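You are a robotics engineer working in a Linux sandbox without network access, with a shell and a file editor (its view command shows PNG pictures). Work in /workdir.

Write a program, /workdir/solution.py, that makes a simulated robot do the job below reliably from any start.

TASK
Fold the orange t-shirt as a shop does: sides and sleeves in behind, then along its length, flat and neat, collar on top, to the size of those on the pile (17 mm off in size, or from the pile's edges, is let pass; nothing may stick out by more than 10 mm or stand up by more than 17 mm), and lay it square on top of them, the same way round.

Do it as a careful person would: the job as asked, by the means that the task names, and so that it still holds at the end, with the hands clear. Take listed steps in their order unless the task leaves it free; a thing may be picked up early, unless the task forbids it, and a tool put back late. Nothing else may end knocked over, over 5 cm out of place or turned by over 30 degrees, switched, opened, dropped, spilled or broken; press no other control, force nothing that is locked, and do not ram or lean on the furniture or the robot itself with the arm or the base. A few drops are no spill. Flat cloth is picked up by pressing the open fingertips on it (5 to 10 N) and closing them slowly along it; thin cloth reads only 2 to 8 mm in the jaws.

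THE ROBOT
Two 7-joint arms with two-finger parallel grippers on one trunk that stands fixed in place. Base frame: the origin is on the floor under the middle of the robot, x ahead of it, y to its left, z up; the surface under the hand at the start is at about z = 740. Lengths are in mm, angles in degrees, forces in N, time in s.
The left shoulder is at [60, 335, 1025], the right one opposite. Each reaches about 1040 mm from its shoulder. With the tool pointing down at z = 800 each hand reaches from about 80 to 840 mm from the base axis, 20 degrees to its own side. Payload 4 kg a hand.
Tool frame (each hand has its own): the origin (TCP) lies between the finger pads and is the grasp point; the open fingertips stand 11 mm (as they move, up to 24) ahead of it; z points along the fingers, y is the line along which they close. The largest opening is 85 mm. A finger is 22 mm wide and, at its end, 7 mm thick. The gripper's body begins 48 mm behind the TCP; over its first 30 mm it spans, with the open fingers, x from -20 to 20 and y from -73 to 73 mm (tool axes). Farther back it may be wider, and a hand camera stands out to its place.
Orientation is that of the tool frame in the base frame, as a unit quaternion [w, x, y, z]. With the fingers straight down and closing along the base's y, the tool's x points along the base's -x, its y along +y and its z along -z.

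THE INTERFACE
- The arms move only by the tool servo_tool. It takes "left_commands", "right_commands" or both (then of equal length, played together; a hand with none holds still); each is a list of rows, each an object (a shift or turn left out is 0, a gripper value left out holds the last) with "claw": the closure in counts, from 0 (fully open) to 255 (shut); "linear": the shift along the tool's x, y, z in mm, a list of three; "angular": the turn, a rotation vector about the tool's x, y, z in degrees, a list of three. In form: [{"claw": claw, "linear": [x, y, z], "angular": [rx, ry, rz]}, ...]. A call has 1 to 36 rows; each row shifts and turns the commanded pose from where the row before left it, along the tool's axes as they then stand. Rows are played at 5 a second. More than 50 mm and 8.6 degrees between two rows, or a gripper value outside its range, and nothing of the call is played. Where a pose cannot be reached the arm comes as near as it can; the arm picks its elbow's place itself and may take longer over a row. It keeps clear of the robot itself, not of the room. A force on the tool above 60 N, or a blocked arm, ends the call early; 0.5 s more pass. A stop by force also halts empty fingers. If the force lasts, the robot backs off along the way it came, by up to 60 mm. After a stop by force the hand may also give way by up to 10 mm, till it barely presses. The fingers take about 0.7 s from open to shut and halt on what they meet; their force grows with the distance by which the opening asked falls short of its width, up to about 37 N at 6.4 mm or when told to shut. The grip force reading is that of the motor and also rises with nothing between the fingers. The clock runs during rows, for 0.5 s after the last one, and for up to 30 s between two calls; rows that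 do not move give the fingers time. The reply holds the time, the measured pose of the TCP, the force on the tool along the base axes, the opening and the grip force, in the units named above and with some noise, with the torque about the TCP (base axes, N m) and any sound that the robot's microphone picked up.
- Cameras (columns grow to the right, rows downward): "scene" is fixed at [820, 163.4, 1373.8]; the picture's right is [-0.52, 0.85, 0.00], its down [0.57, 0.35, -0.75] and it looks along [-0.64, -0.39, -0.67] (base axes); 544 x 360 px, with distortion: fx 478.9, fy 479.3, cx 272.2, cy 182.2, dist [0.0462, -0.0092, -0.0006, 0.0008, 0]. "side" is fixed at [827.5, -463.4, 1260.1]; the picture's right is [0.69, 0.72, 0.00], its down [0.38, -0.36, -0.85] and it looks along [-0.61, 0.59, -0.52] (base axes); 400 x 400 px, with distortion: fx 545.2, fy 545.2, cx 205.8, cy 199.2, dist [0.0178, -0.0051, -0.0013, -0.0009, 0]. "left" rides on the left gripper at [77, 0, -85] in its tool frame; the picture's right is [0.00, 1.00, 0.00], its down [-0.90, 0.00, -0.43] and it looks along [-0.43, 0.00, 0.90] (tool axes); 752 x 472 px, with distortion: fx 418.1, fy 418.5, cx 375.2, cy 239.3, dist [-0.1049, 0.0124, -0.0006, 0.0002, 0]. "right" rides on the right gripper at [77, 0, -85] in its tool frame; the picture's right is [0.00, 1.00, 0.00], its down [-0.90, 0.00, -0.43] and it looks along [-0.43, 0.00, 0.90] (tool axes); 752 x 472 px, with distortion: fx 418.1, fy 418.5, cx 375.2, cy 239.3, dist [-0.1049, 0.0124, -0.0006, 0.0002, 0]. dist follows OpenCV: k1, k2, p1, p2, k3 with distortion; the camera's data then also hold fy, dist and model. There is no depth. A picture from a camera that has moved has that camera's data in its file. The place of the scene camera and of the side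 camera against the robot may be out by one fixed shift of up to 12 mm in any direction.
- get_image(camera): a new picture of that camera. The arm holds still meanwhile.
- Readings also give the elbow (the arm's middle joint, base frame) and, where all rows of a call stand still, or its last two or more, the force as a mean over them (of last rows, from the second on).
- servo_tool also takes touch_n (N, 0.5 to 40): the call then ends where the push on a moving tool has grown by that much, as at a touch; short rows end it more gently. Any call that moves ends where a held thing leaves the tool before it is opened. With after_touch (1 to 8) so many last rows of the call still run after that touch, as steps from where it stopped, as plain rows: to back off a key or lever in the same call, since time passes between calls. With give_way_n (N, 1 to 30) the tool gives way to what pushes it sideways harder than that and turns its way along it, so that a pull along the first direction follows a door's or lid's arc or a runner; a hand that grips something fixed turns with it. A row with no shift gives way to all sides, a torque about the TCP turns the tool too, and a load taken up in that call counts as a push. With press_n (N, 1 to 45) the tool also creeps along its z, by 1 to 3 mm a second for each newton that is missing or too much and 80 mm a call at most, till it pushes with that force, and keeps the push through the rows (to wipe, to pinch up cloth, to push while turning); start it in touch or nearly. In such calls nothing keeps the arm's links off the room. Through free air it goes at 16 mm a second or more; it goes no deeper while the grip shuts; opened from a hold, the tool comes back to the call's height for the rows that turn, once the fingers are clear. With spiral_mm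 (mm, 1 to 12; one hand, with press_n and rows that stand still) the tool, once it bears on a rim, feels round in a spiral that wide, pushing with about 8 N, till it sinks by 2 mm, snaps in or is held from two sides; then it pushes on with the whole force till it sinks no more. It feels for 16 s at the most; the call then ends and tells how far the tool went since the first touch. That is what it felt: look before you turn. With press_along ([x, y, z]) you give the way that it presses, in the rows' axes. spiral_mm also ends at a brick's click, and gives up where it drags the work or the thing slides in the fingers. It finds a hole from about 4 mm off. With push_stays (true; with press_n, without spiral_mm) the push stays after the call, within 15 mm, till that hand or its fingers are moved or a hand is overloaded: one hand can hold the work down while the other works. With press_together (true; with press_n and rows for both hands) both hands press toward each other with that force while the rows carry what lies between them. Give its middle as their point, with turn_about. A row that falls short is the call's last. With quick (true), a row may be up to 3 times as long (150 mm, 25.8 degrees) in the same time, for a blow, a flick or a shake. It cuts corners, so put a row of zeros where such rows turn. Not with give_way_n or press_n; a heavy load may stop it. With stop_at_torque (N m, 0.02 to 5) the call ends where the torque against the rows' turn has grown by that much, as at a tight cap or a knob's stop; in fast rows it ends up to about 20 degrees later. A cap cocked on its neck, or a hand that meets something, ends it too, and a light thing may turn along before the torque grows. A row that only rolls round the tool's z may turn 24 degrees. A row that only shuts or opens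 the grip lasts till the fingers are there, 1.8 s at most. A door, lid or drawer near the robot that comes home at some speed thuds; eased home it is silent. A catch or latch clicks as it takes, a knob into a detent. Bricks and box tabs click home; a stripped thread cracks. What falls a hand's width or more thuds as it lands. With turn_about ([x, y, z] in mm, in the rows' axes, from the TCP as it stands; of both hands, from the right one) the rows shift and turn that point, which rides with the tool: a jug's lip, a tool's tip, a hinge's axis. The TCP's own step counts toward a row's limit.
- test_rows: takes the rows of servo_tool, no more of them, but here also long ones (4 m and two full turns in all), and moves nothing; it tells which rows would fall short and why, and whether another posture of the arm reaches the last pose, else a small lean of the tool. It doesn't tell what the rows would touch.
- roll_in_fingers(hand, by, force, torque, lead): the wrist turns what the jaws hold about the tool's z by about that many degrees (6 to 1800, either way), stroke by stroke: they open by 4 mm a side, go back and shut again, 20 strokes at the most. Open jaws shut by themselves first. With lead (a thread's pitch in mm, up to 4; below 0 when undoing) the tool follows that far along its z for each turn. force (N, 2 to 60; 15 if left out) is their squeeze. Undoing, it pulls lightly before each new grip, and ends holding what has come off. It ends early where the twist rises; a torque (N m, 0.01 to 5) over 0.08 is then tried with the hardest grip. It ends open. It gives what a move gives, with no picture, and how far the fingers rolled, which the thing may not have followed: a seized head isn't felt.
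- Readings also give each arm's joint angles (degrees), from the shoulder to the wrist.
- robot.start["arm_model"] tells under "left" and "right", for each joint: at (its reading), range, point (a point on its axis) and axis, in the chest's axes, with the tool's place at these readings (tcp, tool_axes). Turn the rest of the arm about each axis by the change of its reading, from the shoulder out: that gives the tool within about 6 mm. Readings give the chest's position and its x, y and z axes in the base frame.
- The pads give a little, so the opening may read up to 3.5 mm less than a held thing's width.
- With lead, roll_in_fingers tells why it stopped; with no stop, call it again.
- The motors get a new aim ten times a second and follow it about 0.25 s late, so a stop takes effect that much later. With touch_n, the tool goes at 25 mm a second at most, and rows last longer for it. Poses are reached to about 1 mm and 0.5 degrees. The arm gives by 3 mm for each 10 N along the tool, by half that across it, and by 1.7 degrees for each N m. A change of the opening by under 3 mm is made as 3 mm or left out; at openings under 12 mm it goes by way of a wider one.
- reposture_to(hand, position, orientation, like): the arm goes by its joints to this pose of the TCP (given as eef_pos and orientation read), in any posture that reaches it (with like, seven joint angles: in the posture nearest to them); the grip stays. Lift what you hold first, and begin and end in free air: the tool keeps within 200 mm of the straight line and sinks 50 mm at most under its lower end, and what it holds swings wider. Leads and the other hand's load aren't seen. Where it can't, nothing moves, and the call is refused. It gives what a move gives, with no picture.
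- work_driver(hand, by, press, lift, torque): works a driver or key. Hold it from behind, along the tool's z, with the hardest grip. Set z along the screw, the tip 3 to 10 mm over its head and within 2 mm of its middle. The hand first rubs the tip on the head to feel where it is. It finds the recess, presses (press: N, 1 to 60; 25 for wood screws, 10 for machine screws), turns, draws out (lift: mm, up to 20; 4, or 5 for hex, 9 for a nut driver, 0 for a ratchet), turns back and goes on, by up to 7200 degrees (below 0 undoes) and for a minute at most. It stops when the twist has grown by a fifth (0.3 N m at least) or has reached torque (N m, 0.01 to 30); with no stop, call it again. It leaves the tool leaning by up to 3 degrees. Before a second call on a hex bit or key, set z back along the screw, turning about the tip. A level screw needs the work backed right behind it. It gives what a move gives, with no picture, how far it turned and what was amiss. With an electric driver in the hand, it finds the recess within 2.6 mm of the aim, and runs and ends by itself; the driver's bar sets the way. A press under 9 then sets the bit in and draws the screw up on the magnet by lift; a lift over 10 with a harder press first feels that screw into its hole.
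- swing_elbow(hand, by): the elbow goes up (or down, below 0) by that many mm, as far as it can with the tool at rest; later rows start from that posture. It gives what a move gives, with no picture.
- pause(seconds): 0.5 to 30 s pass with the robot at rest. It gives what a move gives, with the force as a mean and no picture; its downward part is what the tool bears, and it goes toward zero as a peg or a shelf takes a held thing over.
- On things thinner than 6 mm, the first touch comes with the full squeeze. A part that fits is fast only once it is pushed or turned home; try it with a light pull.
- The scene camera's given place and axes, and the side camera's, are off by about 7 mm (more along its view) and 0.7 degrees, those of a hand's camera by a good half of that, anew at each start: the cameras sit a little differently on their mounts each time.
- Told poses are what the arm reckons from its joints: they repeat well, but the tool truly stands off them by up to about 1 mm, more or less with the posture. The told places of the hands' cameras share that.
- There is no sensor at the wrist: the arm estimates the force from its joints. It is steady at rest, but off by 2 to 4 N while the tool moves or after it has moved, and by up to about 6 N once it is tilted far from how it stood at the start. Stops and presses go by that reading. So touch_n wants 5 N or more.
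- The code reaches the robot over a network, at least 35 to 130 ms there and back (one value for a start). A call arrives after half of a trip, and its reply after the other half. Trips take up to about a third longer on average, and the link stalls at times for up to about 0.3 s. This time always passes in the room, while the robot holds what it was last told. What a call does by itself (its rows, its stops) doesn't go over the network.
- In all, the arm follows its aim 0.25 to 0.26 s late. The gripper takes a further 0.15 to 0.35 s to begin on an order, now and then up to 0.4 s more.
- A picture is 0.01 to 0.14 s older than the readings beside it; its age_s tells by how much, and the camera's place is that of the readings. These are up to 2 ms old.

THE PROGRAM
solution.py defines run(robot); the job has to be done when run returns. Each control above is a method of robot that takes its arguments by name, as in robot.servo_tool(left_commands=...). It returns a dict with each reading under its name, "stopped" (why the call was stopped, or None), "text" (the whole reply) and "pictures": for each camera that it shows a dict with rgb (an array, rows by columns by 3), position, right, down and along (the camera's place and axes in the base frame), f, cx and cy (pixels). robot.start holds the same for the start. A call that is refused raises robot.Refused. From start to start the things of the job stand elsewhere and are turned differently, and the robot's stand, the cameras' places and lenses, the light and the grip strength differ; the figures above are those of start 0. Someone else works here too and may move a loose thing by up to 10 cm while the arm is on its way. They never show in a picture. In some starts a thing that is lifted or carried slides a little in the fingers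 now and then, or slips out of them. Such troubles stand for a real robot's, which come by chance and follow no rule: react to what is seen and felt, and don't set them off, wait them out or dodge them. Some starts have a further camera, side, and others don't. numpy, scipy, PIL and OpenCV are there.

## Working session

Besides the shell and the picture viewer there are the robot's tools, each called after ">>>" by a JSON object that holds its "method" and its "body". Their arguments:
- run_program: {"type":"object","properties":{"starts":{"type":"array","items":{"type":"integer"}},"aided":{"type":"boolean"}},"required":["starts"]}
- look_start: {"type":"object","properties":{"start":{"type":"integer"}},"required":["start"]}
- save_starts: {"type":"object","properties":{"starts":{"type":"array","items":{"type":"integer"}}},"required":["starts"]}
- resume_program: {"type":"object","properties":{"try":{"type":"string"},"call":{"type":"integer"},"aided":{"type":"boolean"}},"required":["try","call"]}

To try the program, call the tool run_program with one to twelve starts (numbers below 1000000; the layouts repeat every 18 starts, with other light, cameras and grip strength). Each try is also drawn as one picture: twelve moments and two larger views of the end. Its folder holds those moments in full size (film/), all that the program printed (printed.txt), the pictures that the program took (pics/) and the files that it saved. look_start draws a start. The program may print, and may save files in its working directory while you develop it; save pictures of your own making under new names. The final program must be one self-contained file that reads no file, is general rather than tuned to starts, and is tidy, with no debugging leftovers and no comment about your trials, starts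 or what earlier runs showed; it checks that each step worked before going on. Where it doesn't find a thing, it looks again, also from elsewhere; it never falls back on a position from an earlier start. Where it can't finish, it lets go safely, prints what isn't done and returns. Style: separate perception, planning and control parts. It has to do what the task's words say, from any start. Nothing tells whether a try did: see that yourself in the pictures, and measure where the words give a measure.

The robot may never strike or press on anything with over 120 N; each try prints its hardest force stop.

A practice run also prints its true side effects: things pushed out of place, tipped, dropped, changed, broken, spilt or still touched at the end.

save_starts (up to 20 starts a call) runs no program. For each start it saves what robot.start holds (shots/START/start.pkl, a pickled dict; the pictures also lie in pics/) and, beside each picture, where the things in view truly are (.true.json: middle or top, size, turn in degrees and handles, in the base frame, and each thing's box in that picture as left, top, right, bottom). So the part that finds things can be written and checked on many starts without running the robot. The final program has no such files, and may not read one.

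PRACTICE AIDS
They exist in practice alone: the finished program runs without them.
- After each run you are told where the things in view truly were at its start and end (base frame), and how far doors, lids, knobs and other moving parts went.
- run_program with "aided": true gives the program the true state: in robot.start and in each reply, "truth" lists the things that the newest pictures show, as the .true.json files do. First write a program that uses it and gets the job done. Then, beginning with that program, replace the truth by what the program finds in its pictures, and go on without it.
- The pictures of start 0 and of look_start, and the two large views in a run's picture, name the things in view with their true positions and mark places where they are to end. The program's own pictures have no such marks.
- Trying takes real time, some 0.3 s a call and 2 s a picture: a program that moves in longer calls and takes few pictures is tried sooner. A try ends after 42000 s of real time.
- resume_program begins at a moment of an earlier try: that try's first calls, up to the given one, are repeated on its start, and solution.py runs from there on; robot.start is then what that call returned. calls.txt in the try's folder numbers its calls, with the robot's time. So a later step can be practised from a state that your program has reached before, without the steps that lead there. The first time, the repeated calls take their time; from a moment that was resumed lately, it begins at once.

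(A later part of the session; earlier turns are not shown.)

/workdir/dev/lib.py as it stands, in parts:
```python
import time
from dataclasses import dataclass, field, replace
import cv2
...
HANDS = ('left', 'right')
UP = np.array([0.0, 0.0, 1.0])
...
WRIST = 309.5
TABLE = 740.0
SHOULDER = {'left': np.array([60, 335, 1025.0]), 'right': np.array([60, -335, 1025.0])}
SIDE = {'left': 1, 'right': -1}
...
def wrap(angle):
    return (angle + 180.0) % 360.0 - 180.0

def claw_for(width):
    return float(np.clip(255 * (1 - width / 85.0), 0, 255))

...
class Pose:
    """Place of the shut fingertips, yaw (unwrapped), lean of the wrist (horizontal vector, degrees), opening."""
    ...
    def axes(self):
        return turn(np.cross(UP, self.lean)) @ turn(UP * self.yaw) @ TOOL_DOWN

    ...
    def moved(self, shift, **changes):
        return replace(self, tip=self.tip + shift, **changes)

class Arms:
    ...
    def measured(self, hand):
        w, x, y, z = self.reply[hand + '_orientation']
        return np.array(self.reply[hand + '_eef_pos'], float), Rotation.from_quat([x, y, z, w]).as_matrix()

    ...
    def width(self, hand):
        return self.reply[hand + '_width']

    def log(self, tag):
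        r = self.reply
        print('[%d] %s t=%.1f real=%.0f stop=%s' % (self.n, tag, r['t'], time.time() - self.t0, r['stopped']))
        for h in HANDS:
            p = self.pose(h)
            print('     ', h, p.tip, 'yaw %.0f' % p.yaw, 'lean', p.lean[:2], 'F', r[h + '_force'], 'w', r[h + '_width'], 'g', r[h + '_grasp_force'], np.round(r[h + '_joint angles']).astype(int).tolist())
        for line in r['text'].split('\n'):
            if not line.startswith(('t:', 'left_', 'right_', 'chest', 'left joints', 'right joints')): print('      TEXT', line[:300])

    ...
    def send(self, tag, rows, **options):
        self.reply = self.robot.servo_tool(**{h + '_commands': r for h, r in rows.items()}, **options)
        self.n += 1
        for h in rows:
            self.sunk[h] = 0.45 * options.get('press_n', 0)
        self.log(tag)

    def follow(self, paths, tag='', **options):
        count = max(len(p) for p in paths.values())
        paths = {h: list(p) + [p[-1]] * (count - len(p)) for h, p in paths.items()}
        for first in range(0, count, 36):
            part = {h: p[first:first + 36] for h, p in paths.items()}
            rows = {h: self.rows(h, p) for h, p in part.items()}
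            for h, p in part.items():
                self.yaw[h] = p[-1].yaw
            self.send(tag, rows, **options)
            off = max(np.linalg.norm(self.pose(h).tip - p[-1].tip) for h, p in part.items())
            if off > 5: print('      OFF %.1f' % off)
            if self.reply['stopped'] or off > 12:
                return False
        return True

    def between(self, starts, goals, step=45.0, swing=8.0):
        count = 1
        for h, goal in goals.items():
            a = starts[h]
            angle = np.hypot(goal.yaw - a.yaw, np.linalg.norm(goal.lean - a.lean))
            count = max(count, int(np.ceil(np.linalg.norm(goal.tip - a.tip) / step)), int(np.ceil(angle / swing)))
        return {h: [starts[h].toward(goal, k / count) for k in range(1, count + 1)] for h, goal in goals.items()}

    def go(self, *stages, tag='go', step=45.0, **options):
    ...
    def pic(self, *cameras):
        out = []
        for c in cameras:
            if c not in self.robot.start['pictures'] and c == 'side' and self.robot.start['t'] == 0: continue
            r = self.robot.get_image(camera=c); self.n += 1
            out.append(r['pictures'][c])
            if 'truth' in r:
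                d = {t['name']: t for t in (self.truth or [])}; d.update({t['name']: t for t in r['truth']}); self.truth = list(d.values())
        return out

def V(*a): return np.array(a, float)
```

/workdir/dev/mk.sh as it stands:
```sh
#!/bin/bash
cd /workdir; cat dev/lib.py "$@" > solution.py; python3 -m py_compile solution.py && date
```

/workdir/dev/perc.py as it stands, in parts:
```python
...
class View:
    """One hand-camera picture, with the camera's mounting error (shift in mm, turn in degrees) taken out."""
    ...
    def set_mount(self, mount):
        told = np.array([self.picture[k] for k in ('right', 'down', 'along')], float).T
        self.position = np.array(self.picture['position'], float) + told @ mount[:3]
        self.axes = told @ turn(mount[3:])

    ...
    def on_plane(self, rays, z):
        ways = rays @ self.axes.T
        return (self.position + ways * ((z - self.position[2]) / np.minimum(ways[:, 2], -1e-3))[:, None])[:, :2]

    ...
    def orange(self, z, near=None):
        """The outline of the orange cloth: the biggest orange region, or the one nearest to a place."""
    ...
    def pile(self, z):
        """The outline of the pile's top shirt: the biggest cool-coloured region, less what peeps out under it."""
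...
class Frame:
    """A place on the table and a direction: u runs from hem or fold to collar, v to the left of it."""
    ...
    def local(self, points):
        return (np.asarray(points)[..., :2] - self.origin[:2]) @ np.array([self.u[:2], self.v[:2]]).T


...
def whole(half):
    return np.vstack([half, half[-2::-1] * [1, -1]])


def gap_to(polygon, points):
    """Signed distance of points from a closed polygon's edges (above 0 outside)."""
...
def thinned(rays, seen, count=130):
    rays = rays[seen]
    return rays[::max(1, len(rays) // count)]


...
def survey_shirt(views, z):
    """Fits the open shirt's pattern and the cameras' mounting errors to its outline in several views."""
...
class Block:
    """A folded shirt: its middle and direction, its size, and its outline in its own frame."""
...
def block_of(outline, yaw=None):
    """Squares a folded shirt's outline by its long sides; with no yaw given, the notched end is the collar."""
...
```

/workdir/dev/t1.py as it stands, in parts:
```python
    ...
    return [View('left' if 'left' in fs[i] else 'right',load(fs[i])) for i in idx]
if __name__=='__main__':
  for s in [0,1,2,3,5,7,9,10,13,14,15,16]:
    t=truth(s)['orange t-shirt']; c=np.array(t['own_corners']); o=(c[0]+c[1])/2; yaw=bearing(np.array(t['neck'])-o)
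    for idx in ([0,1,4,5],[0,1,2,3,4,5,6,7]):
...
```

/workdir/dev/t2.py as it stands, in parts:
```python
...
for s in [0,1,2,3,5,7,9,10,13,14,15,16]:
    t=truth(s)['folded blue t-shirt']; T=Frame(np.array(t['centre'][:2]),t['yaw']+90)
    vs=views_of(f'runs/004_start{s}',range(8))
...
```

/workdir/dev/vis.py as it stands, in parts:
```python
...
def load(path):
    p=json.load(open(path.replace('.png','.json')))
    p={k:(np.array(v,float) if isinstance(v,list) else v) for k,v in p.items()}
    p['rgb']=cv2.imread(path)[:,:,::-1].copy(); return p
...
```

View /workdir/view/a.png

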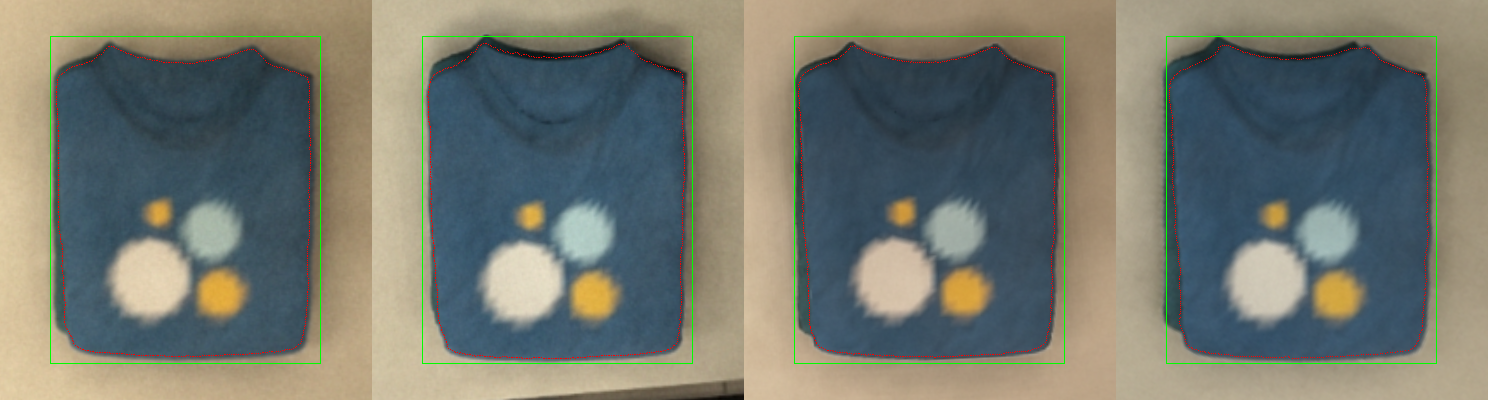

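```bash
cd /workdir; python3 - <<'E'
s=open('dev/lib.py').read()
s=s.replace("import time\n","import time, builtins\ndef log(*a):\n    with open('log.txt','a') as f: builtins.print(*a,file=f)\n")
s=s.replace("print('[%d]","log('[%d]").replace("print('     ', h","log('     ', h").replace("print('      TEXT', line[:300])","log('      TEXT', line[:300])").replace("print('      OFF %.1f' % off)","log('      OFF %.1f' % off); print('OFF', self.n, tag, round(off))")
s=s.replace("""            if 'truth' in r:
""","""            log('[%d] pic %s' % (self.n, c))
            if 'truth' in r:
                for t in r['truth']:
                    if 'orange' in t['name'] and c == cameras[0]: log('      TRUTH', {k: v for k, v in t.items() if k not in ('name', 'box')})
""")
open('dev/lib.py','w').write(s)
E
cat >> dev/perc.py <<'E'


def clipped(polygon, side, near, far, length):
    """The part of an outline inside a fold line, which lies `near` from the middle at the hem and `far` at the collar."""
    beyond = side * polygon[:, 1] - (near + (far - near) * polygon[:, 0] / length)
    kept = []
    for a, b, over_a, over_b in zip(polygon, np.roll(polygon, -1, 0), beyond, np.roll(beyond, -1)):
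        if over_a <= 0:
            kept.append(a)
        if over_a * over_b < 0:
            kept.append(a + (b - a) * over_a / (over_a - over_b))
    return np.array(kept)


def fit_folds(half, points, frame, folds):
    """Where the partly folded shirt lies and where its side folds run: (frame, {side: [at hem, at collar]}, mean miss)."""
    sides, length = list(folds), half[:, 0].max()

    def misses(p):
        polygon = whole(half)
        for side, fold in zip(sides, p[3:].reshape(-1, 2)):
            polygon = clipped(polygon, side, *fold, length)
        return np.concatenate([gap_to(polygon, Frame(p[:2], p[2]).local(points)), 0.02 * (p[3:] - first[3:])])

    first = np.concatenate([frame.origin[:2], [frame.yaw], *[folds[side] for side in sides]])
    fit = least_squares(misses, first, loss='soft_l1', f_scale=2.0, x_scale=[1, 1, 0.3] + [1, 1] * len(sides), max_nfev=60)
    return Frame(fit.x[:2], fit.x[2]), dict(zip(sides, fit.x[3:].reshape(-1, 2))), float(np.abs(fit.fun[:len(points)]).mean())


def extent(polygon, axis, at):
    """How far an outline reaches along one axis (least, most) where the other coordinate is `at`."""
    a, b = polygon, np.roll(polygon, -1, 0)
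    other = 1 - axis
    crosses = (a[:, other] < at) != (b[:, other] < at)
    a, b = a[crosses], b[crosses]
    hits = a[:, axis] + (b[:, axis] - a[:, axis]) * (at - a[:, other]) / (b[:, other] - a[:, other])
    return float(hits.min()), float(hits.max())
E
cat > dev/job1.py <<'E'
def in_reach(hand, pose, far=718.0, near=275.0):
    """The pose, with its lean changed as little as needed to keep the wrist within the arm's range."""
    for _ in range(60):
        stretch = pose.stretch(hand)
        if near <= stretch <= far:
            break
        home = (SHOULDER[hand] - (pose.tcp - pose.axes[:, 2] * WRIST)) * [1, 1, 0]
        pose = replace(pose, lean=pose.lean + home / np.linalg.norm(home) * (0.7 if stretch > far else -0.7))
    return pose

class Job:
    def __init__(self, robot):
        self.A = Arms(robot); self.mounts = {h: np.zeros(6) for h in HANDS}

    def view(self, hand):
        return View(hand, self.A.pic(hand)[0], self.mounts[hand])

    def survey(self):
        A = self.A; views = []
        stages = [{'left': Pose(V(380, 200, 1180), 0, width=85), 'right': Pose(V(380, -280, 1180), 0, width=85)},
                  {'left': Pose(V(470, 200, 1150), 90, V(0, 15, 0)), 'right': Pose(V(470, -300, 1150), -90, V(0, -15, 0))},
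                  {'left': Pose(V(620, 170, 1160), 180, V(-15, 0, 0)), 'right': Pose(V(620, -230, 1160), -180, V(-15, 0, 0))}]
        for st in stages:
            A.go(st); views += [self.view(h) for h in HANDS]
        self.frame, self.half, self.mounts, miss = survey_shirt(views, 742)
        log('SURVEY', self.frame, repr(self.half), repr(self.mounts), miss)
        pts = []
        for v in views:
            b = v.pile(772)
            if b is not None and b[0] is not None: pts.append(v.on_plane(b[0][b[1]], 772))
        pts = np.vstack(pts); self.pile_at = (pts.min(0) + pts.max(0)) / 2; self.pile_left = np.percentile(pts[:, 1], 99)

    def look_pose(self, hand, at, height=420):
        return in_reach(hand, Pose(V(at[0] + 0.24 * height, at[1], TABLE + height), 180 * SIDE[hand], V(-15, 0, 0), 85))

    def park(self, hand):
        return Pose(V(480, SIDE[hand] * 400, 1050), 180 * SIDE[hand], width=85)

    def look(self, hand, at, height=420):
        other = 'left' if hand == 'right' else 'right'
        up = {h: self.A.pose(h).moved(UP * max(0, 930 - self.A.pose(h).tip[2])) for h in HANDS}
        up = {h: in_reach(h, p) for h, p in up.items()}
        self.A.go(up, {hand: self.look_pose(hand, at, height), other: self.park(other)}, tag='look')
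        return self.view(hand)

    def refit(self, folds):
        v = self.look('left', self.frame.at(225, 0))
        rays, seen = v.orange(745)
        self.frame, self.folds, miss = fit_folds(self.half, v.on_plane(thinned(rays, seen, 300), 745), self.frame, folds)
        print('FOLDS', self.frame.origin, '%.1f' % self.frame.yaw, self.folds, '%.1f' % miss); log('FOLDS', self.frame, self.folds, miss)

    def pinch(self, grips, out, w, press=7, above=9):
        """grips: hand -> Pose of the inner finger's face on the cloth."""
        A = self.A
        at = {h: g.moved(out * w / 2, width=w) for h, g in grips.items()}
        A.go({h: in_reach(h, p.moved(UP * 150)) for h, p in at.items()}, {h: p.moved(UP * 50) for h, p in at.items()}, tag='over')
        A.go({h: p.moved(UP * (above - 2)) for h, p in at.items()}, step=25, tag='down')
        rows = {}
        for h, p in at.items():
            ws = np.linspace(w, 0, int(round(w / 6)) + 1)
            rows[h] = [{}] * 5 + [{'claw': claw_for(b), 'linear': (p.axes.T @ (-out * (a - b) / 2)).tolist()} for a, b in zip(ws, ws[1:])] + [{'linear': [0, 0.01, 0]}] * 2
        A.send('pinch', rows, press_n=press)
        print('PINCH', {h: (A.width(h), round(A.pose(h).tip[2], 1)) for h in grips})

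    def arc(self, hand, start, way, D, rise, end_z, N, lean, power):
        path = []
        for k in range(1, N + 1):
            s = (1 - np.cos(np.pi * k / N)) / 2 * 0.7 + 0.3 * k / N
            tip = start.tip + way * D * s
            tip[2] = start.tip[2] + rise * max(np.sin(np.pi * s), 0) ** power + (end_z - start.tip[2]) * s
            path.append(in_reach(hand, Pose(tip, start.yaw, start.lean + way * lean * max(0, (s - 0.4) / 0.6))))
        return path

    def release(self, hands, way, w=16):
        out = {}
        for h in hands:
            p = self.A.pose(h)
            out[h] = [in_reach(h, p.moved(way * a + UP * b, width=w)) for a, b in [(0, 1), (0, 2), (0, 3), (10, 6), (24, 16), (36, 45), (36, 90)]]
        self.A.follow(out, 'release')

    def fold_side(self, s, vf, goal=None):
        A = self.A; F = self.frame; G = goal or F
        far, near = ('left', 'right') if s > 0 else ('right', 'left')
        poly = whole(self.half); depth = 22
        us = {near: 25.0, far: self.half[3, 0] - 14}
        edge = {h: extent(poly, 1, u)[1] for h, u in us.items()}
        self.pinch({h: Pose(F.at(us[h], s * (edge[h] - depth), TABLE + 2), F.yaw + 180 * SIDE[h]) for h in us}, F.v * s, 36)
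        start = {h: A.pose(h) for h in us}; paths = {h: [] for h in us}
        if goal is not None:
            loc = {h: F.local(start[h].tip) for h in us}
            n = int(np.ceil(max(np.linalg.norm(G.at(*loc[h])[:2] - start[h].tip[:2]) for h in us) / 22)) + 1
            for k in range(1, n + 1):
                q = (1 - np.cos(np.pi * k / n)) / 2
                M = Frame(F.origin + (G.origin - F.origin) * q, F.yaw + (G.yaw - F.yaw) * q)
                for h in us: paths[h].append(Pose(M.at(*loc[h], TABLE + 10), M.yaw + 180 * SIDE[h]))
            A.follow(paths, 'drag'); A.pic('left', 'right', 'scene')
            start = {h: p[-1] for h, p in paths.items()}
        for h in us:
            fold = vf[0] + (vf[1] - vf[0]) * us[h] / 446
            D = 2 * (edge[h] - 26 - fold) + 9
            paths[h] = self.arc(h, start[h], -G.v * s, D, 0.37 * D, TABLE + (16 if h == near else 20), 12, 22, 0.55)
        A.follow(paths, 'fold')
        self.release(us, -G.v * s)
        self.frame = G

    def fold_length(self, variant):
        A = self.A; F = self.frame; poly = whole(self.half); Lh = self.half[:, 0].max()
        grips = {}; e = 1 if variant == 'A' else -1
        depth = 30 if e > 0 else 26; w = depth + 14
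        for h in HANDS:
            s = SIDE[h]; v = s * (self.folds[s][1 if e > 0 else 0] - 20)
            u = extent(poly, 0, v)[1] if e > 0 else 0
            grips[h] = in_reach(h, Pose(F.at(u - e * depth, v, TABLE + 4), F.yaw + 270 * s, F.v * s * 6), far=726)
        self.pinch(grips, F.u * e, w, above=12)
        A.pic('left', 'right')
        start = {h: A.pose(h) for h in HANDS}
        if e < 0:
            pull = max(0, F.at(Lh, 0)[0] - 670); n = int(pull / 22) + 2
            paths = {h: [Pose(start[h].tip * [1, 1, 0] + UP * (TABLE + 12) - F.u * pull * (1 - np.cos(np.pi * k / n)) / 2, start[h].yaw, start[h].lean) for k in range(1, n + 1)] for h in HANDS}
            A.follow(paths, 'drag'); start = {h: p[-1] for h, p in paths.items()}
            self.frame = F = Frame(F.at(-pull, 0)[:2], F.yaw)
        uf = 226 if e > 0 else Lh - 226
        if e > 0: D = 2 * (430 - depth - 4 - (Lh - 226 + 8)) + 9 + 16
        else: D = 2 * (uf - depth - 4) + 0
        paths = {h: self.arc(h, start[h], -F.u * e, D, 0.40 * D, TABLE + 24, 20, 22, 0.8) for h in HANDS}
        A.follow({h: p[:12] for h, p in paths.items()}, 'fold'); A.pic('scene', 'side', 'left')
        A.follow({h: p[12:] for h, p in paths.items()}, 'fold')
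        self.release(HANDS, -F.u * e, 20)
        self.pack = Block(Frame(F.at(110 if e > 0 else 335, 0)[:2], F.yaw + (180 if e > 0 else 0)), 0, 0, None)

    def see_pack(self, hand='right', z=752):
        v = self.look(hand, self.pack.frame.origin, 330)
        rays, seen = v.orange(z)
        self.pack = P = block_of(v.on_plane(rays, z), self.pack.frame.yaw)
        print('PACK', P.frame.origin, '%.1f  %.0f x %.0f' % (P.frame.yaw, P.length, P.width), seen.all()); log('PACK', P.frame, P.length, P.width)
        self.A.pic('scene', 'side')

    def see_pile(self):
        v = self.look('right', self.pile_at, 330)
        self.pile = P = block_of(v.on_plane(v.pile(772)[0], 772))
        print('PILE', P.frame.origin, '%.1f  %.0f x %.0f' % (P.frame.yaw, P.length, P.width)); log('PILE', P.frame, P.length, P.width)

    def spin(self, w, press):
        A = self.A; P = self.pack
        d = wrap(self.pile.frame.yaw - P.frame.yaw); d = d + 360 if d < -100 else d
        p = Pose(P.frame.at(0, 0, TABLE), wrap(P.frame.yaw + 180) - 270, width=w); short = 24 - np.interp(w, [0, 45, 65, 85], [24, 21.5, 17.5, 11])
        A.go({'right': p.moved(UP * 120)}, {'right': p.moved(UP * (30 - short))})
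        A.send('press', {'right': [{}] * 8}, press_n=press); A.pic('right')
        p = A.pose('right'); q = replace(p, yaw=p.yaw + d, tip=V(480, p.tip[1], p.tip[2]))
        path = A.between({'right': p}, {'right': q})['right']; A.sunk['right'] = 0
        A.follow({'right': path[:11]}, 'spin', press_n=press); A.pic('right', 'scene', 'side'); A.sunk['right'] = 0
        A.follow({'right': path[11:]}, 'spin', press_n=press); A.pic('right', 'scene', 'side')
        self.pack.frame = Frame(q.tip[:2], self.pile.frame.yaw)

    def hang(self, variant, depth):
        A = self.A; P = self.pack; F = P.frame; T = self.pile.frame; h = 'right'
        d = wrap(T.yaw - F.yaw) if variant == 'A' else wrap(T.yaw - F.yaw + 180)
        d = d + 360 if d < -100 else d
        if variant == 'A' and abs(d) < 90: yaw = wrap(F.yaw) - 90
        else: yaw = wrap(F.yaw + (180 if variant == 'A' else 0)) - 270
        u0 = extent(P.outline, 0, 0)[0]
        self.pinch({h: Pose(F.at(u0 + depth, 0, TABLE + 6), yaw)}, -F.u, depth + 14, above=20)
        A.pic('right')
        other = 'left'
        p = A.pose(h); L = P.length - 15
        lift = [Pose(p.tip + F.u * L * (0.85 * q ** 1.6) + UP * (L + 25) * np.sin(q * np.pi / 2), p.yaw) for q in np.linspace(0, 1, 11)[1:]]
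        A.follow({h: lift}, 'lift'); A.pic('scene', 'side', 'right')
        end = T.at(-self.pile.length / 2 - 2 + depth - 6, 0, 775 + 14)
        top = in_reach(h, Pose(end + T.u * (L + 35) + UP * (L - 25), p.yaw + d))
        mid = in_reach(h, Pose((lift[-1].tip + top.tip) / 2 * [1, 1, 0] + UP * (775 + L + 25), p.yaw + d / 2))
        A.go({h: mid}, {h: in_reach(h, top.moved(UP * 35))}, {h: top}, step=35, tag='carry'); A.pic('scene', 'side', 'right')
        lay = [in_reach(h, Pose(end + T.u * (L + 35) * (1 - q) + UP * (L - 25) * (1 - q ** 1.35), top.yaw, -T.u * 25 * q)) for q in np.linspace(0, 1, 15)[1:]]
        A.follow({h: lay}, 'lay'); A.pic('scene', 'side', 'right')
        self.release([h], -T.u, 26)
        self.pack.frame = T
        self.see_pack('right', 788)

def run(robot):
    J = Job(robot); A = J.A
    key = int(round(robot.start['left_eef_pos'][0]))
    variant, carry, par = {434: ('A', 'spin', (85, 6)), 484: ('A', 'hang', 30), 498: ('A', 'hang', 45), 497: ('A', 'hang', 45), 441: ('A', 'spin', (60, 10)), 495: ('B', 'hang', 30), 466: ('B', 'hang', 45)}.get(key, ('A', 'hang', 30))
    J.survey(); J.see_pile(); F = J.frame
    hem_x = min(F.at(0, s * 166)[0] for s in (1, -1))
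    yc = max(0.0, J.pile_left + 185)
    s = -1 if F.at(200, 0)[1] > yc else 1
    G = Frame(V(hem_x, yc), 0.0)
    print(variant, carry, par, F, G)
    J.fold_side(s, (92, 92), G)
    J.refit({s: (92, 92)})
    J.fold_side(-s, 92 + 0.7 * (92 - J.folds[s]))
    J.refit({s: J.folds[s], -s: (92, 92)})
    A.pic('scene', 'side')
    J.fold_length(variant)
    J.see_pack()
    if carry == 'spin':
        J.spin(*par); J.see_pack()
    J.hang(variant, par if carry == 'hang' else 30)
E
dev/mk.sh dev/perc.py dev/job1.py
cat > dev/fake.py <<'E'
"""Kinematic stand-in robot to catch plain code errors: replays recorded pictures only for the survey."""
E
python3 - <<'E'
import pickle
for s in (11,3,7,0,10,6): print(s,pickle.load(open(f'/workdir/shots/{s}/start.pkl','rb'))['left_eef_pos'])
E
```

```text
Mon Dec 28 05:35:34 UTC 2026
11 [434.0, 151.0, 1059.5]
3 [484.5, 245.1, 1031.0]
7 [497.5, 381.6, 1011.1]
0 [441.2, 127.4, 1053.0]
10 [495.4, 223.6, 986.7]
6 [465.9, 279.5, 1075.1]
```

```bash
cd /workdir; cat > dev/fake.py <<'E'
"""Crude stand-in robot (poses + drawn outlines), only to catch code errors before slow real tries."""
import sys, pickle, json, glob, os, numpy as np, cv2
from scipy.spatial.transform import Rotation as Rot
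HALF=np.array([[0,166],[261,166],[247,203],[338,261],[404,140],[432,68],[446,53],[435,30],[431,0]],float)
PILE=np.array([[-111,0],[-110,70],[-100,88],[85,91],[98,62],[111,53],[99,25],[97,0]],float)
def whole(h): return np.vstack([h,h[-2::-1]*[1,-1]])
def rot(a): a=np.radians(a); return np.array([[np.cos(a),-np.sin(a)],[np.sin(a),np.cos(a)]])
def clip(poly,p,n):
    d=(poly-p)@n; out=[]
    for a,b,x,y in zip(poly,np.roll(poly,-1,0),d,np.roll(d,-1)):
        if x<=0: out.append(a)
        if x*y<0: out.append(a+(b-a)*x/(x-y))
    return np.array(out)
class Fake:
    class Refused(Exception): pass
    def __init__(s,n,miss=()):
        s.start=pickle.load(open(f'/workdir/shots/{n}/start.pkl','rb')); s.r={k:v for k,v in s.start.items() if k not in('pictures','arm_model')}
        tr={t['name']:t for f in glob.glob(f'/workdir/shots/{n}/pics/*.true.json') for t in json.load(open(f))['things']}
        t=tr['orange t-shirt']; c=np.array(t['own_corners'])[:,:2]; o=(c[0]+c[1])/2; u=np.array(t['neck'][:2])-o
        s.polys=[whole(HALF)@rot(np.degrees(np.arctan2(u[1],u[0]))).T+o]; s.z=742
        t=tr['folded blue t-shirt']; s.pc=np.array(t['centre'][:2]); s.pR=rot(t['yaw']+90); s.pile=whole(PILE)@s.pR.T+s.pc
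        s.p={};s.R={};s.w={};s.held={};s.yaw={}; s.pinches=0; s.miss=miss; s.calls=0; s.foldfrom=None
        for h in('left','right'):
            q=s.r[h+'_orientation']; s.p[h]=np.array(s.r[h+'_eef_pos']); s.R[h]=Rot.from_quat([*q[1:],q[0]]).as_matrix(); s.w[h]=85.; s.held[h]=False
    def tip(s,h): return s.p[h]+s.R[h][:,2]*24
    def reply(s):
        r=dict(s.r); r['text']=''; r['stopped']=None; r['pictures']={}
        for h in s.p:
            q=Rot.from_matrix(s.R[h]).as_quat(); r[h+'_eef_pos']=s.p[h].round(1).tolist(); r[h+'_orientation']=[q[3],*q[:3]]; r[h+'_width']=2.3 if s.held[h] else s.w[h]
            r[h+'_mean force']=[0,0,0]
        return r
    def move(s,f): s.polys=[f(p) for p in s.polys]
    def surface(s,xy):
        return 775 if cv2.pointPolygonTest(s.pile.astype(np.float32),tuple(map(float,xy)),False)>0 else 740
    def servo_tool(s,left_commands=None,right_commands=None,press_n=None,**kw):
        cm={h:c for h,c in(('left',left_commands),('right',right_commands)) if c}; n={len(c) for c in cm.values()}; assert len(n)==1; n=n.pop(); assert 1<=n<=36
        json.dumps(cm); s.calls+=1
        for k in range(n):
            old={h:(s.tip(h),s.R[h]) for h in s.p}; hs=[h for h in s.p if s.held[h]]
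            for h,c in cm.items():
                row=c[k]; l=np.array(row.get('linear',[0,0,0.])); a=np.array(row.get('angular',[0,0,0.]))
                lim=24 if not l.any() and not a[:2].any() else 8.6
                assert np.linalg.norm(l)<=(150 if kw.get('quick') else 50) and np.linalg.norm(a)<=(25.8 if kw.get('quick') else lim),(h,k,l,a)
                s.p[h]=s.p[h]+s.R[h]@l; s.R[h]=s.R[h]@Rot.from_rotvec(a,degrees=True).as_matrix()
                if press_n: s.p[h][2]+=s.surface(s.tip(h)[:2])+2-s.tip(h)[2]
                d=np.linalg.norm(s.p[h]-s.R[h][:,2]*309.5-[60,335 if h=='left' else -335,1025])
                if not 250<d<733: print('FAKE: out of reach',h,s.calls,k,round(d),s.tip(h))
                if s.tip(h)[2]<735: print('FAKE: under table',h,s.calls,k)
                if 'claw' in row:
                    assert 0<=row['claw']<=255; w=85*(1-row['claw']/255)
                    if w<1 and s.w[h]>=1 and press_n:
                        s.pinches+=1; s.held[h]=s.pinches not in s.miss and any(cv2.pointPolygonTest(p.astype(np.float32),tuple(map(float,s.tip(h)[:2])),True)>-3 for p in s.polys)
                    if w>8 and s.held[h]:
                        if s.foldfrom and len(hs)==2:
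                            a0=np.array([s.foldfrom[x] for x in hs]); a1=np.array([s.tip(x)[:2] for x in hs]); m=(a0+a1)/2; e=m[1]-m[0]; nn=np.array([e[1],-e[0]])/np.linalg.norm(e); nn*=np.sign(nn@(a0-a1).sum(0))
                            if np.linalg.norm(a0-a1,axis=1).min()>20:
                                new=[]
                                for p in s.polys:
                                    A,B=clip(p,m[0],nn),clip(p,m[0],-nn)
                                    if len(A)>2: new.append(A)
                                    if len(B)>2: new.append(B-2*np.outer((B-m[0])@nn,nn))
                                s.polys=new; s.z+=3
                        s.foldfrom=None; s.held[h]=False
                    s.w[h]=w
            hs=[h for h in hs if s.held[h]]
            if press_n and not hs and len(cm)==1 and s.w[list(cm)[0]]>50: hs=list(cm)
            if len(hs)==2:
                if not s.foldfrom and max(s.tip(h)[2] for h in hs)>756: s.foldfrom={h:old[h][0][:2] for h in hs}
                if not s.foldfrom:
                    a=np.array([old[h][0][:2] for h in hs]); b=np.array([s.tip(h)[:2] for h in hs]); an=lambda x:np.degrees(np.arctan2(*(x[1]-x[0])[::-1]))
                    s.move(lambda p:(p-a.mean(0))@rot(an(b)-an(a)).T+b.mean(0))
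            elif len(hs)==1:
                h=hs[0]; dy=Rot.from_matrix(s.R[h]@old[h][1].T).as_rotvec(degrees=True)[2]
                s.move(lambda p:(p-old[h][0][:2])@rot(dy).T+s.tip(h)[:2])
        s.r['t']+=0.2*n+0.5
        return s.reply()
    def pause(s,seconds): s.r['t']+=seconds; return s.reply()
    def test_rows(s,**k): return s.reply()
    def get_image(s,camera):
        s.calls+=1; r=s.reply()
        if camera not in s.p: r['pictures']={camera:s.start['pictures'][camera]}; return r
        c=dict(s.start['pictures'][camera]); R=s.R[camera]; c.update(position=s.p[camera]+R@[77,0,-85],right=R@[0,1,0.],down=R@[-.9026,0,-.4305],along=R@[-.4305,0,.9026])
        im=np.full((472,752,3),(215,200,170),np.uint8); K=np.array([[c['f'],0,c['cx']],[0,c['fy'],c['cy']],[0,0,1]])
        def draw(poly,z,col):
            P=np.vstack([np.linspace(a,b,12) for a,b in zip(poly,np.roll(poly,-1,0))]); d=np.column_stack([P,np.full(len(P),z)])-c['position']; L=d@np.array([c['right'],c['down'],c['along']]).T
            L[:,2]=np.maximum(L[:,2],np.linalg.norm(L[:,:2],axis=1)/1.5)
            cv2.fillPoly(im,[(cv2.projectPoints(L,np.zeros(3),np.zeros(3),K,c['dist'])[0][:,0]*16).astype(np.int32)],col,cv2.LINE_8,4)
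        draw(np.array([[0,-900],[190,-900],[190,900],[0,900.]]),740,(60,60,60))
        draw(s.pile,772,(60,85,105)); a=np.linspace(0,6.28,12)
        for x,y,q in((-55,25,28),(-20,-20,20),(-65,-25,17)): draw((np.column_stack([np.cos(a),np.sin(a)])*q+[x,y])@s.pR.T+s.pc,775,(230,215,190))
        z=s.z+s.surface(np.vstack(s.polys).mean(0))-740
        for p in s.polys: draw(p,z,(190,100,60))
        c['rgb']=np.clip(im+np.random.normal(0,2,im.shape),0,255).astype(np.uint8); r['pictures']={camera:c}; return r
if __name__=='__main__':
    os.makedirs('/tmp/fake',exist_ok=True); os.chdir('/tmp/fake'); g={'__name__':'sol'}; sys.path.insert(0,'/workdir'); import solution
    for a in sys.argv[1:]:
        n,*miss=map(int,a.split(',')); print('== start',a); f=Fake(n,miss); solution.run(f)
        L=(np.vstack(f.polys)-f.pc)@f.pR; print('FAKE end: on pile frame',L.min(0),L.max(0),'t=%.0f calls=%d'%(f.r['t'],f.calls))
E
python3 dev/fake.py 11 3 7 0 10 6
```

```text
== start 11
PILE [ 502.7 -467.8] -6.0  220 x 181
A spin (85, 6) Frame(origin=array([296.8,  52.5]), yaw=np.float64(0.20777430166109837)) Frame(origin=array([296.2,   0. ]), yaw=0.0)
PINCH {'left': (2.3, np.float64(742.0)), 'right': (2.3, np.float64(742.0))}
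FOLDS [296.3  -0.1] 0.0 {-1: array([91., 91.])} 0.3
PINCH {'right': (2.3, np.float64(742.0)), 'left': (2.3, np.float64(742.0))}
FOLDS [295.5  -0.6] 0.0 {-1: array([91. , 91.4]), 1: array([92.7, 92.8])} 0.6
PINCH {'left': (2.3, np.float64(742.0)), 'right': (2.3, np.float64(742.0))}
PACK [400.9   0. ] -179.9  227 x 185 True
PACK [480.5   0.2] -6.1  227 x 185 True
PINCH {'right': (2.3, np.float64(742.0))}
PACK [ 498.  -466.9] -5.5  227 x 185 True
FAKE end: on pile frame [-120.   -92.2] [109.3  93.7] t=97 calls=82
== start 3
PILE [ 402.6 -471.9] -5.1  220 x 181
A hang 30 Frame(origin=array([315.8, -28. ]), yaw=np.float64(22.361540600209466)) Frame(origin=array([252.6,   0. ]), yaw=0.0)
PINCH {'left': (2.3, np.float64(742.0)), 'right': (2.3, np.float64(742.0))}
FOLDS [252.7  -0.3] 0.0 {-1: array([91.6, 91.3])} 0.3
PINCH {'right': (2.3, np.float64(742.0)), 'left': (2.3, np.float64(742.0))}
FOLDS [252.   -0.1] -0.0 {-1: array([92.1, 91.9]), 1: array([92.2, 92.1])} 0.6
PINCH {'left': (2.3, np.float64(742.0)), 'right': (2.3, np.float64(742.0))}
PACK [357.6   0.2] 179.9  226 x 184 True
PINCH {'right': (2.3, np.float64(742.0))}
PACK [ 398.2 -468.8] -3.5  226 x 183 True
FAKE end: on pile frame [-121.3  -92.1] [110.4  97.1] t=85 calls=67
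== start 7
PILE [ 356.4 -229.7] -5.0  220 x 181
A hang 45 Frame(origin=array([278.8, 213.2]), yaw=np.float64(-11.287233274961856)) Frame(origin=array([246.3,  49.7]), yaw=0.0)
PINCH {'left': (2.3, np.float64(742.0)), 'right': (2.3, np.float64(742.0))}
FOLDS [246.5  48.7] 0.1 {-1: array([91.3, 90.8])} 0.3
PINCH {'right': (2.3, np.float64(742.0)), 'left': (2.3, np.float64(742.0))}
FOLDS [245.5  50. ] -0.1 {-1: array([93.1, 90.9]), 1: array([90.6, 93.1])} 0.6
PINCH {'left': (2.3, np.float64(742.0)), 'right': (2.3, np.float64(742.0))}
PACK [350.3  49.6] -179.6  227 x 185 True
PINCH {'right': (2.3, np.float64(742.0))}
PACK [ 354.4 -231.5] -7.3  227 x 184 True
FAKE end: on pile frame [-119.9  -98.2] [113.7  93.9] t=86 calls=67
== start 0
PILE [ 441.6 -524. ] -30.0  220 x 182
A spin (60, 10) Frame(origin=array([ 260.7, -165.5]), yaw=np.float64(10.93770366301078)) Frame(origin=array([229.2,   0. ]), yaw=0.0)
PINCH {'right': (2.3, np.float64(742.0)), 'left': (2.3, np.float64(742.0))}
FOLDS [229.1   0.2] -0.0 {1: array([90.6, 91.8])} 0.3
PINCH {'left': (2.3, np.float64(742.0)), 'right': (2.3, np.float64(742.0))}
FOLDS [228.5   0.2] -0.0 {1: array([91.8, 91.8]), -1: array([93.3, 91.7])} 0.6
PINCH {'left': (2.3, np.float64(742.0)), 'right': (2.3, np.float64(742.0))}
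PACK [334.4  -0.2] 180.0  226 x 185 True
PACK [480.2  -0.4] -29.9  227 x 185 False
PINCH {'right': (2.3, np.float64(742.0))}
PACK [ 437.1 -521.6] -30.3  227 x 184 False
FAKE end: on pile frame [-120.2  -93.3] [108.3  91.9] t=96 calls=82
== start 10
PILE [ 569.8 -416.8] 28.9  221 x 181
B hang 30 Frame(origin=array([316.8,  63.5]), yaw=np.float64(2.1666082465120473)) Frame(origin=array([310.6,   0. ]), yaw=0.0)
PINCH {'left': (2.3, np.float64(742.0)), 'right': (2.3, np.float64(742.0))}
FOLDS [310.5   0.1] -0.0 {-1: array([91.5, 90.4])} 0.3
PINCH {'right': (2.3, np.float64(742.0)), 'left': (2.3, np.float64(742.0))}
FOLDS [309.7  -0.6] 0.1 {-1: array([91.1, 92.1]), 1: array([92.6, 92.4])} 0.6
PINCH {'left': (2.3, np.float64(742.0)), 'right': (2.3, np.float64(742.0))}
PACK [555.6   0.4] 0.1  231 x 185 True
PINCH {'right': (2.3, np.float64(742.0))}
FAKE: out of reach right 52 9 743 [654.3   0.5 986.2]
FAKE: out of reach right 56 0 740 [656.4 -11.6 988.3]
FAKE: out of reach right 56 1 737 [658.4 -23.7 990.4]
FAKE: out of reach right 56 2 734 [660.5 -35.8 992.6]
PACK [ 443.3 -493.9] 32.6  219 x 178 False
FAKE end: on pile frame [-289.3  -91.6] [-57.5  93.1] t=87 calls=68
== start 6
PILE [ 434.6 -430.8] -0.1  220 x 181
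B hang 45 Frame(origin=array([296.3,  70.5]), yaw=np.float64(6.52493782158124)) Frame(origin=array([277.5,   0. ]), yaw=0.0)
PINCH {'left': (2.3, np.float64(742.0)), 'right': (2.3, np.float64(742.0))}
FOLDS [277.6  -0.1] 0.0 {-1: array([90.6, 91.3])} 0.3
PINCH {'right': (2.3, np.float64(742.0)), 'left': (2.3, np.float64(742.0))}
FOLDS [276.9   1.3] -0.2 {-1: array([92.8, 91.7]), 1: array([91.7, 92.2])} 0.6
PINCH {'left': (2.3, np.float64(742.0)), 'right': (2.3, np.float64(742.0))}
PACK [555.1   0.3] -0.3  230 x 185 True
PINCH {'right': (2.3, np.float64(742.0))}
FAKE: out of reach right 52 9 754 [668.2  -0.2 985. ]
FAKE: out of reach right 56 0 745 [665.9 -18.2 987.5]
FAKE: out of reach right 56 1 737 [663.5 -36.1 990. ]
PACK [ 314.9 -431.1] 1.5  206 x 170 False
FAKE end: on pile frame [-263.2  -95. ] [-29.   93.4] t=87 calls=68
```

```bash
cd /workdir; ls; ls dev runs; cat dev/mk.sh; cat dev/lib.py
```

```text
__pycache__
dev
pics
runs
shots
solution.py
start0
view
dev:
e1.py
e2.py
e3.py
fake.py
job1.py
lib.py
mk.sh
mont.py
perc.py
t1.py
t2.py
vis.py

runs:
002_start11
003_start11
003_start7
004_start0
004_start1
004_start10
004_start13
004_start14
004_start15
004_start16
004_start2
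004_start3
004_start5
004_start7
004_start9
#!/bin/bash
cd /workdir; cat dev/lib.py "$@" > solution.py; python3 -m py_compile solution.py && date
import time, builtins
def log(*a):
    with open('log.txt','a') as f: builtins.print(*a,file=f)
from dataclasses import dataclass, field, replace
import cv2
import numpy as np
from scipy.spatial.transform import Rotation
np.set_printoptions(precision=1, suppress=True, linewidth=160)

HANDS = ('left', 'right')
UP = np.array([0.0, 0.0, 1.0])
TOOL_DOWN = np.diag([-1.0, 1.0, -1.0])
TIP = 24.0
WRIST = 309.5
TABLE = 740.0
SHOULDER = {'left': np.array([60, 335, 1025.0]), 'right': np.array([60, -335, 1025.0])}
SIDE = {'left': 1, 'right': -1}

def turn(vector):
    return Rotation.from_rotvec(np.asarray(vector, float), degrees=True).as_matrix()

def heading(yaw):
    return np.array([np.cos(np.radians(yaw)), np.sin(np.radians(yaw)), 0.0])

def bearing(vector):
    return float(np.degrees(np.arctan2(vector[1], vector[0])))

def wrap(angle):
    return (angle + 180.0) % 360.0 - 180.0

def claw_for(width):
    return float(np.clip(255 * (1 - width / 85.0), 0, 255))

@dataclass
class Pose:
    """Place of the shut fingertips, yaw (unwrapped), lean of the wrist (horizontal vector, degrees), opening."""
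    tip: np.ndarray
    yaw: float
    lean: np.ndarray = field(default_factory=lambda: np.zeros(3))
    width: float = None

    @property
    def axes(self):
        return turn(np.cross(UP, self.lean)) @ turn(UP * self.yaw) @ TOOL_DOWN

    @property
    def tcp(self):
        return self.tip - self.axes[:, 2] * TIP

    def stretch(self, hand):
        return float(np.linalg.norm(self.tcp - self.axes[:, 2] * WRIST - SHOULDER[hand]))

    def toward(self, other, part):
        return Pose(self.tip + (other.tip - self.tip) * part, self.yaw + (other.yaw - self.yaw) * part,
                    self.lean + (other.lean - self.lean) * part, other.width)

    def moved(self, shift, **changes):
        return replace(self, tip=self.tip + shift, **changes)

class Arms:
    def __init__(self, robot, yaws=None):
        self.robot, self.reply, self.n, self.t0 = robot, robot.start, 0, time.time()
        self.truth = robot.start.get('truth')
        self.yaw = {h: 0.0 for h in HANDS}
        for h in HANDS:
            joints = self.reply[h + '_joint angles']
            p, R = self.measured(h)
            forearm = bearing(p - R[:, 2] * WRIST - np.array(self.reply[h + '_elbow']))
            self.yaw[h] = forearm + SIDE[h] * (180 - joints[6])
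        self.sunk = {h: 0.0 for h in HANDS}

    def measured(self, hand):
        w, x, y, z = self.reply[hand + '_orientation']
        return np.array(self.reply[hand + '_eef_pos'], float), Rotation.from_quat([x, y, z, w]).as_matrix()

    def pose(self, hand):
        tcp, axes = self.measured(hand)
        back = -axes[:, 2]
        level = back * [1, 1, 0]
        lean = level / max(np.linalg.norm(level), 1e-9) * np.degrees(np.arccos(np.clip(back[2], -1, 1)))
        yaw = bearing((turn(np.cross(UP, lean)).T @ axes @ TOOL_DOWN)[:, 0])
        return Pose(tcp + axes[:, 2] * TIP, self.yaw[hand] + wrap(yaw - self.yaw[hand]), lean)

    def width(self, hand):
        return self.reply[hand + '_width']

    def log(self, tag):
        r = self.reply
        log('[%d] %s t=%.1f real=%.0f stop=%s' % (self.n, tag, r['t'], time.time() - self.t0, r['stopped']))
        for h in HANDS:
            p = self.pose(h)
            log('     ', h, p.tip, 'yaw %.0f' % p.yaw, 'lean', p.lean[:2], 'F', r[h + '_force'], 'w', r[h + '_width'], 'g', r[h + '_grasp_force'], np.round(r[h + '_joint angles']).astype(int).tolist())
        for line in r['text'].split('\n'):
            if not line.startswith(('t:', 'left_', 'right_', 'chest', 'left joints', 'right joints')): log('      TEXT', line[:300])

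    def rows(self, hand, path):
        place, axes = self.measured(hand)
        place = place + axes[:, 2] * self.sunk[hand]
        rows = []
        for pose in path:
            row = {'linear': (axes.T @ (pose.tcp - place)).tolist(),
                   'angular': Rotation.from_matrix(axes.T @ pose.axes).as_rotvec(degrees=True).tolist()}
            if pose.width is not None:
                row['claw'] = claw_for(pose.width)
            rows.append(row)
            place, axes = pose.tcp, pose.axes
        return rows

    def send(self, tag, rows, **options):
        self.reply = self.robot.servo_tool(**{h + '_commands': r for h, r in rows.items()}, **options)
        self.n += 1
        for h in rows:
            self.sunk[h] = 0.45 * options.get('press_n', 0)
        self.log(tag)

    def follow(self, paths, tag='', **options):
        count = max(len(p) for p in paths.values())
        paths = {h: list(p) + [p[-1]] * (count - len(p)) for h, p in paths.items()}
        for first in range(0, count, 36):
            part = {h: p[first:first + 36] for h, p in paths.items()}
            rows = {h: self.rows(h, p) for h, p in part.items()}
            for h, p in part.items():
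                self.yaw[h] = p[-1].yaw
            self.send(tag, rows, **options)
            off = max(np.linalg.norm(self.pose(h).tip - p[-1].tip) for h, p in part.items())
            if off > 5: log('      OFF %.1f' % off); print('OFF', self.n, tag, round(off))
            if self.reply['stopped'] or off > 12:
                return False
        return True

    def between(self, starts, goals, step=45.0, swing=8.0):
        count = 1
        for h, goal in goals.items():
            a = starts[h]
            angle = np.hypot(goal.yaw - a.yaw, np.linalg.norm(goal.lean - a.lean))
            count = max(count, int(np.ceil(np.linalg.norm(goal.tip - a.tip) / step)), int(np.ceil(angle / swing)))
        return {h: [starts[h].toward(goal, k / count) for k in range(1, count + 1)] for h, goal in goals.items()}

    def go(self, *stages, tag='go', step=45.0, **options):
        at = {h: self.pose(h) for stage in stages for h in stage}
        paths = {h: [] for h in at}
        for stage in stages:
            goals = {**at, **stage}
            for h, part in self.between(at, goals, step).items():
                paths[h] += part
            at = goals
        return self.follow(paths, tag, **options)

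    def pic(self, *cameras):
        out = []
        for c in cameras:
            if c not in self.robot.start['pictures'] and c == 'side' and self.robot.start['t'] == 0: continue
            r = self.robot.get_image(camera=c); self.n += 1
            out.append(r['pictures'][c])
            log('[%d] pic %s' % (self.n, c))
            if 'truth' in r:
                for t in r['truth']:
                    if 'orange' in t['name'] and c == cameras[0]: log('      TRUTH', {k: v for k, v in t.items() if k not in ('name', 'box')})
                d = {t['name']: t for t in (self.truth or [])}; d.update({t['name']: t for t in r['truth']}); self.truth = list(d.values())
        return out

def V(*a): return np.array(a, float)
```

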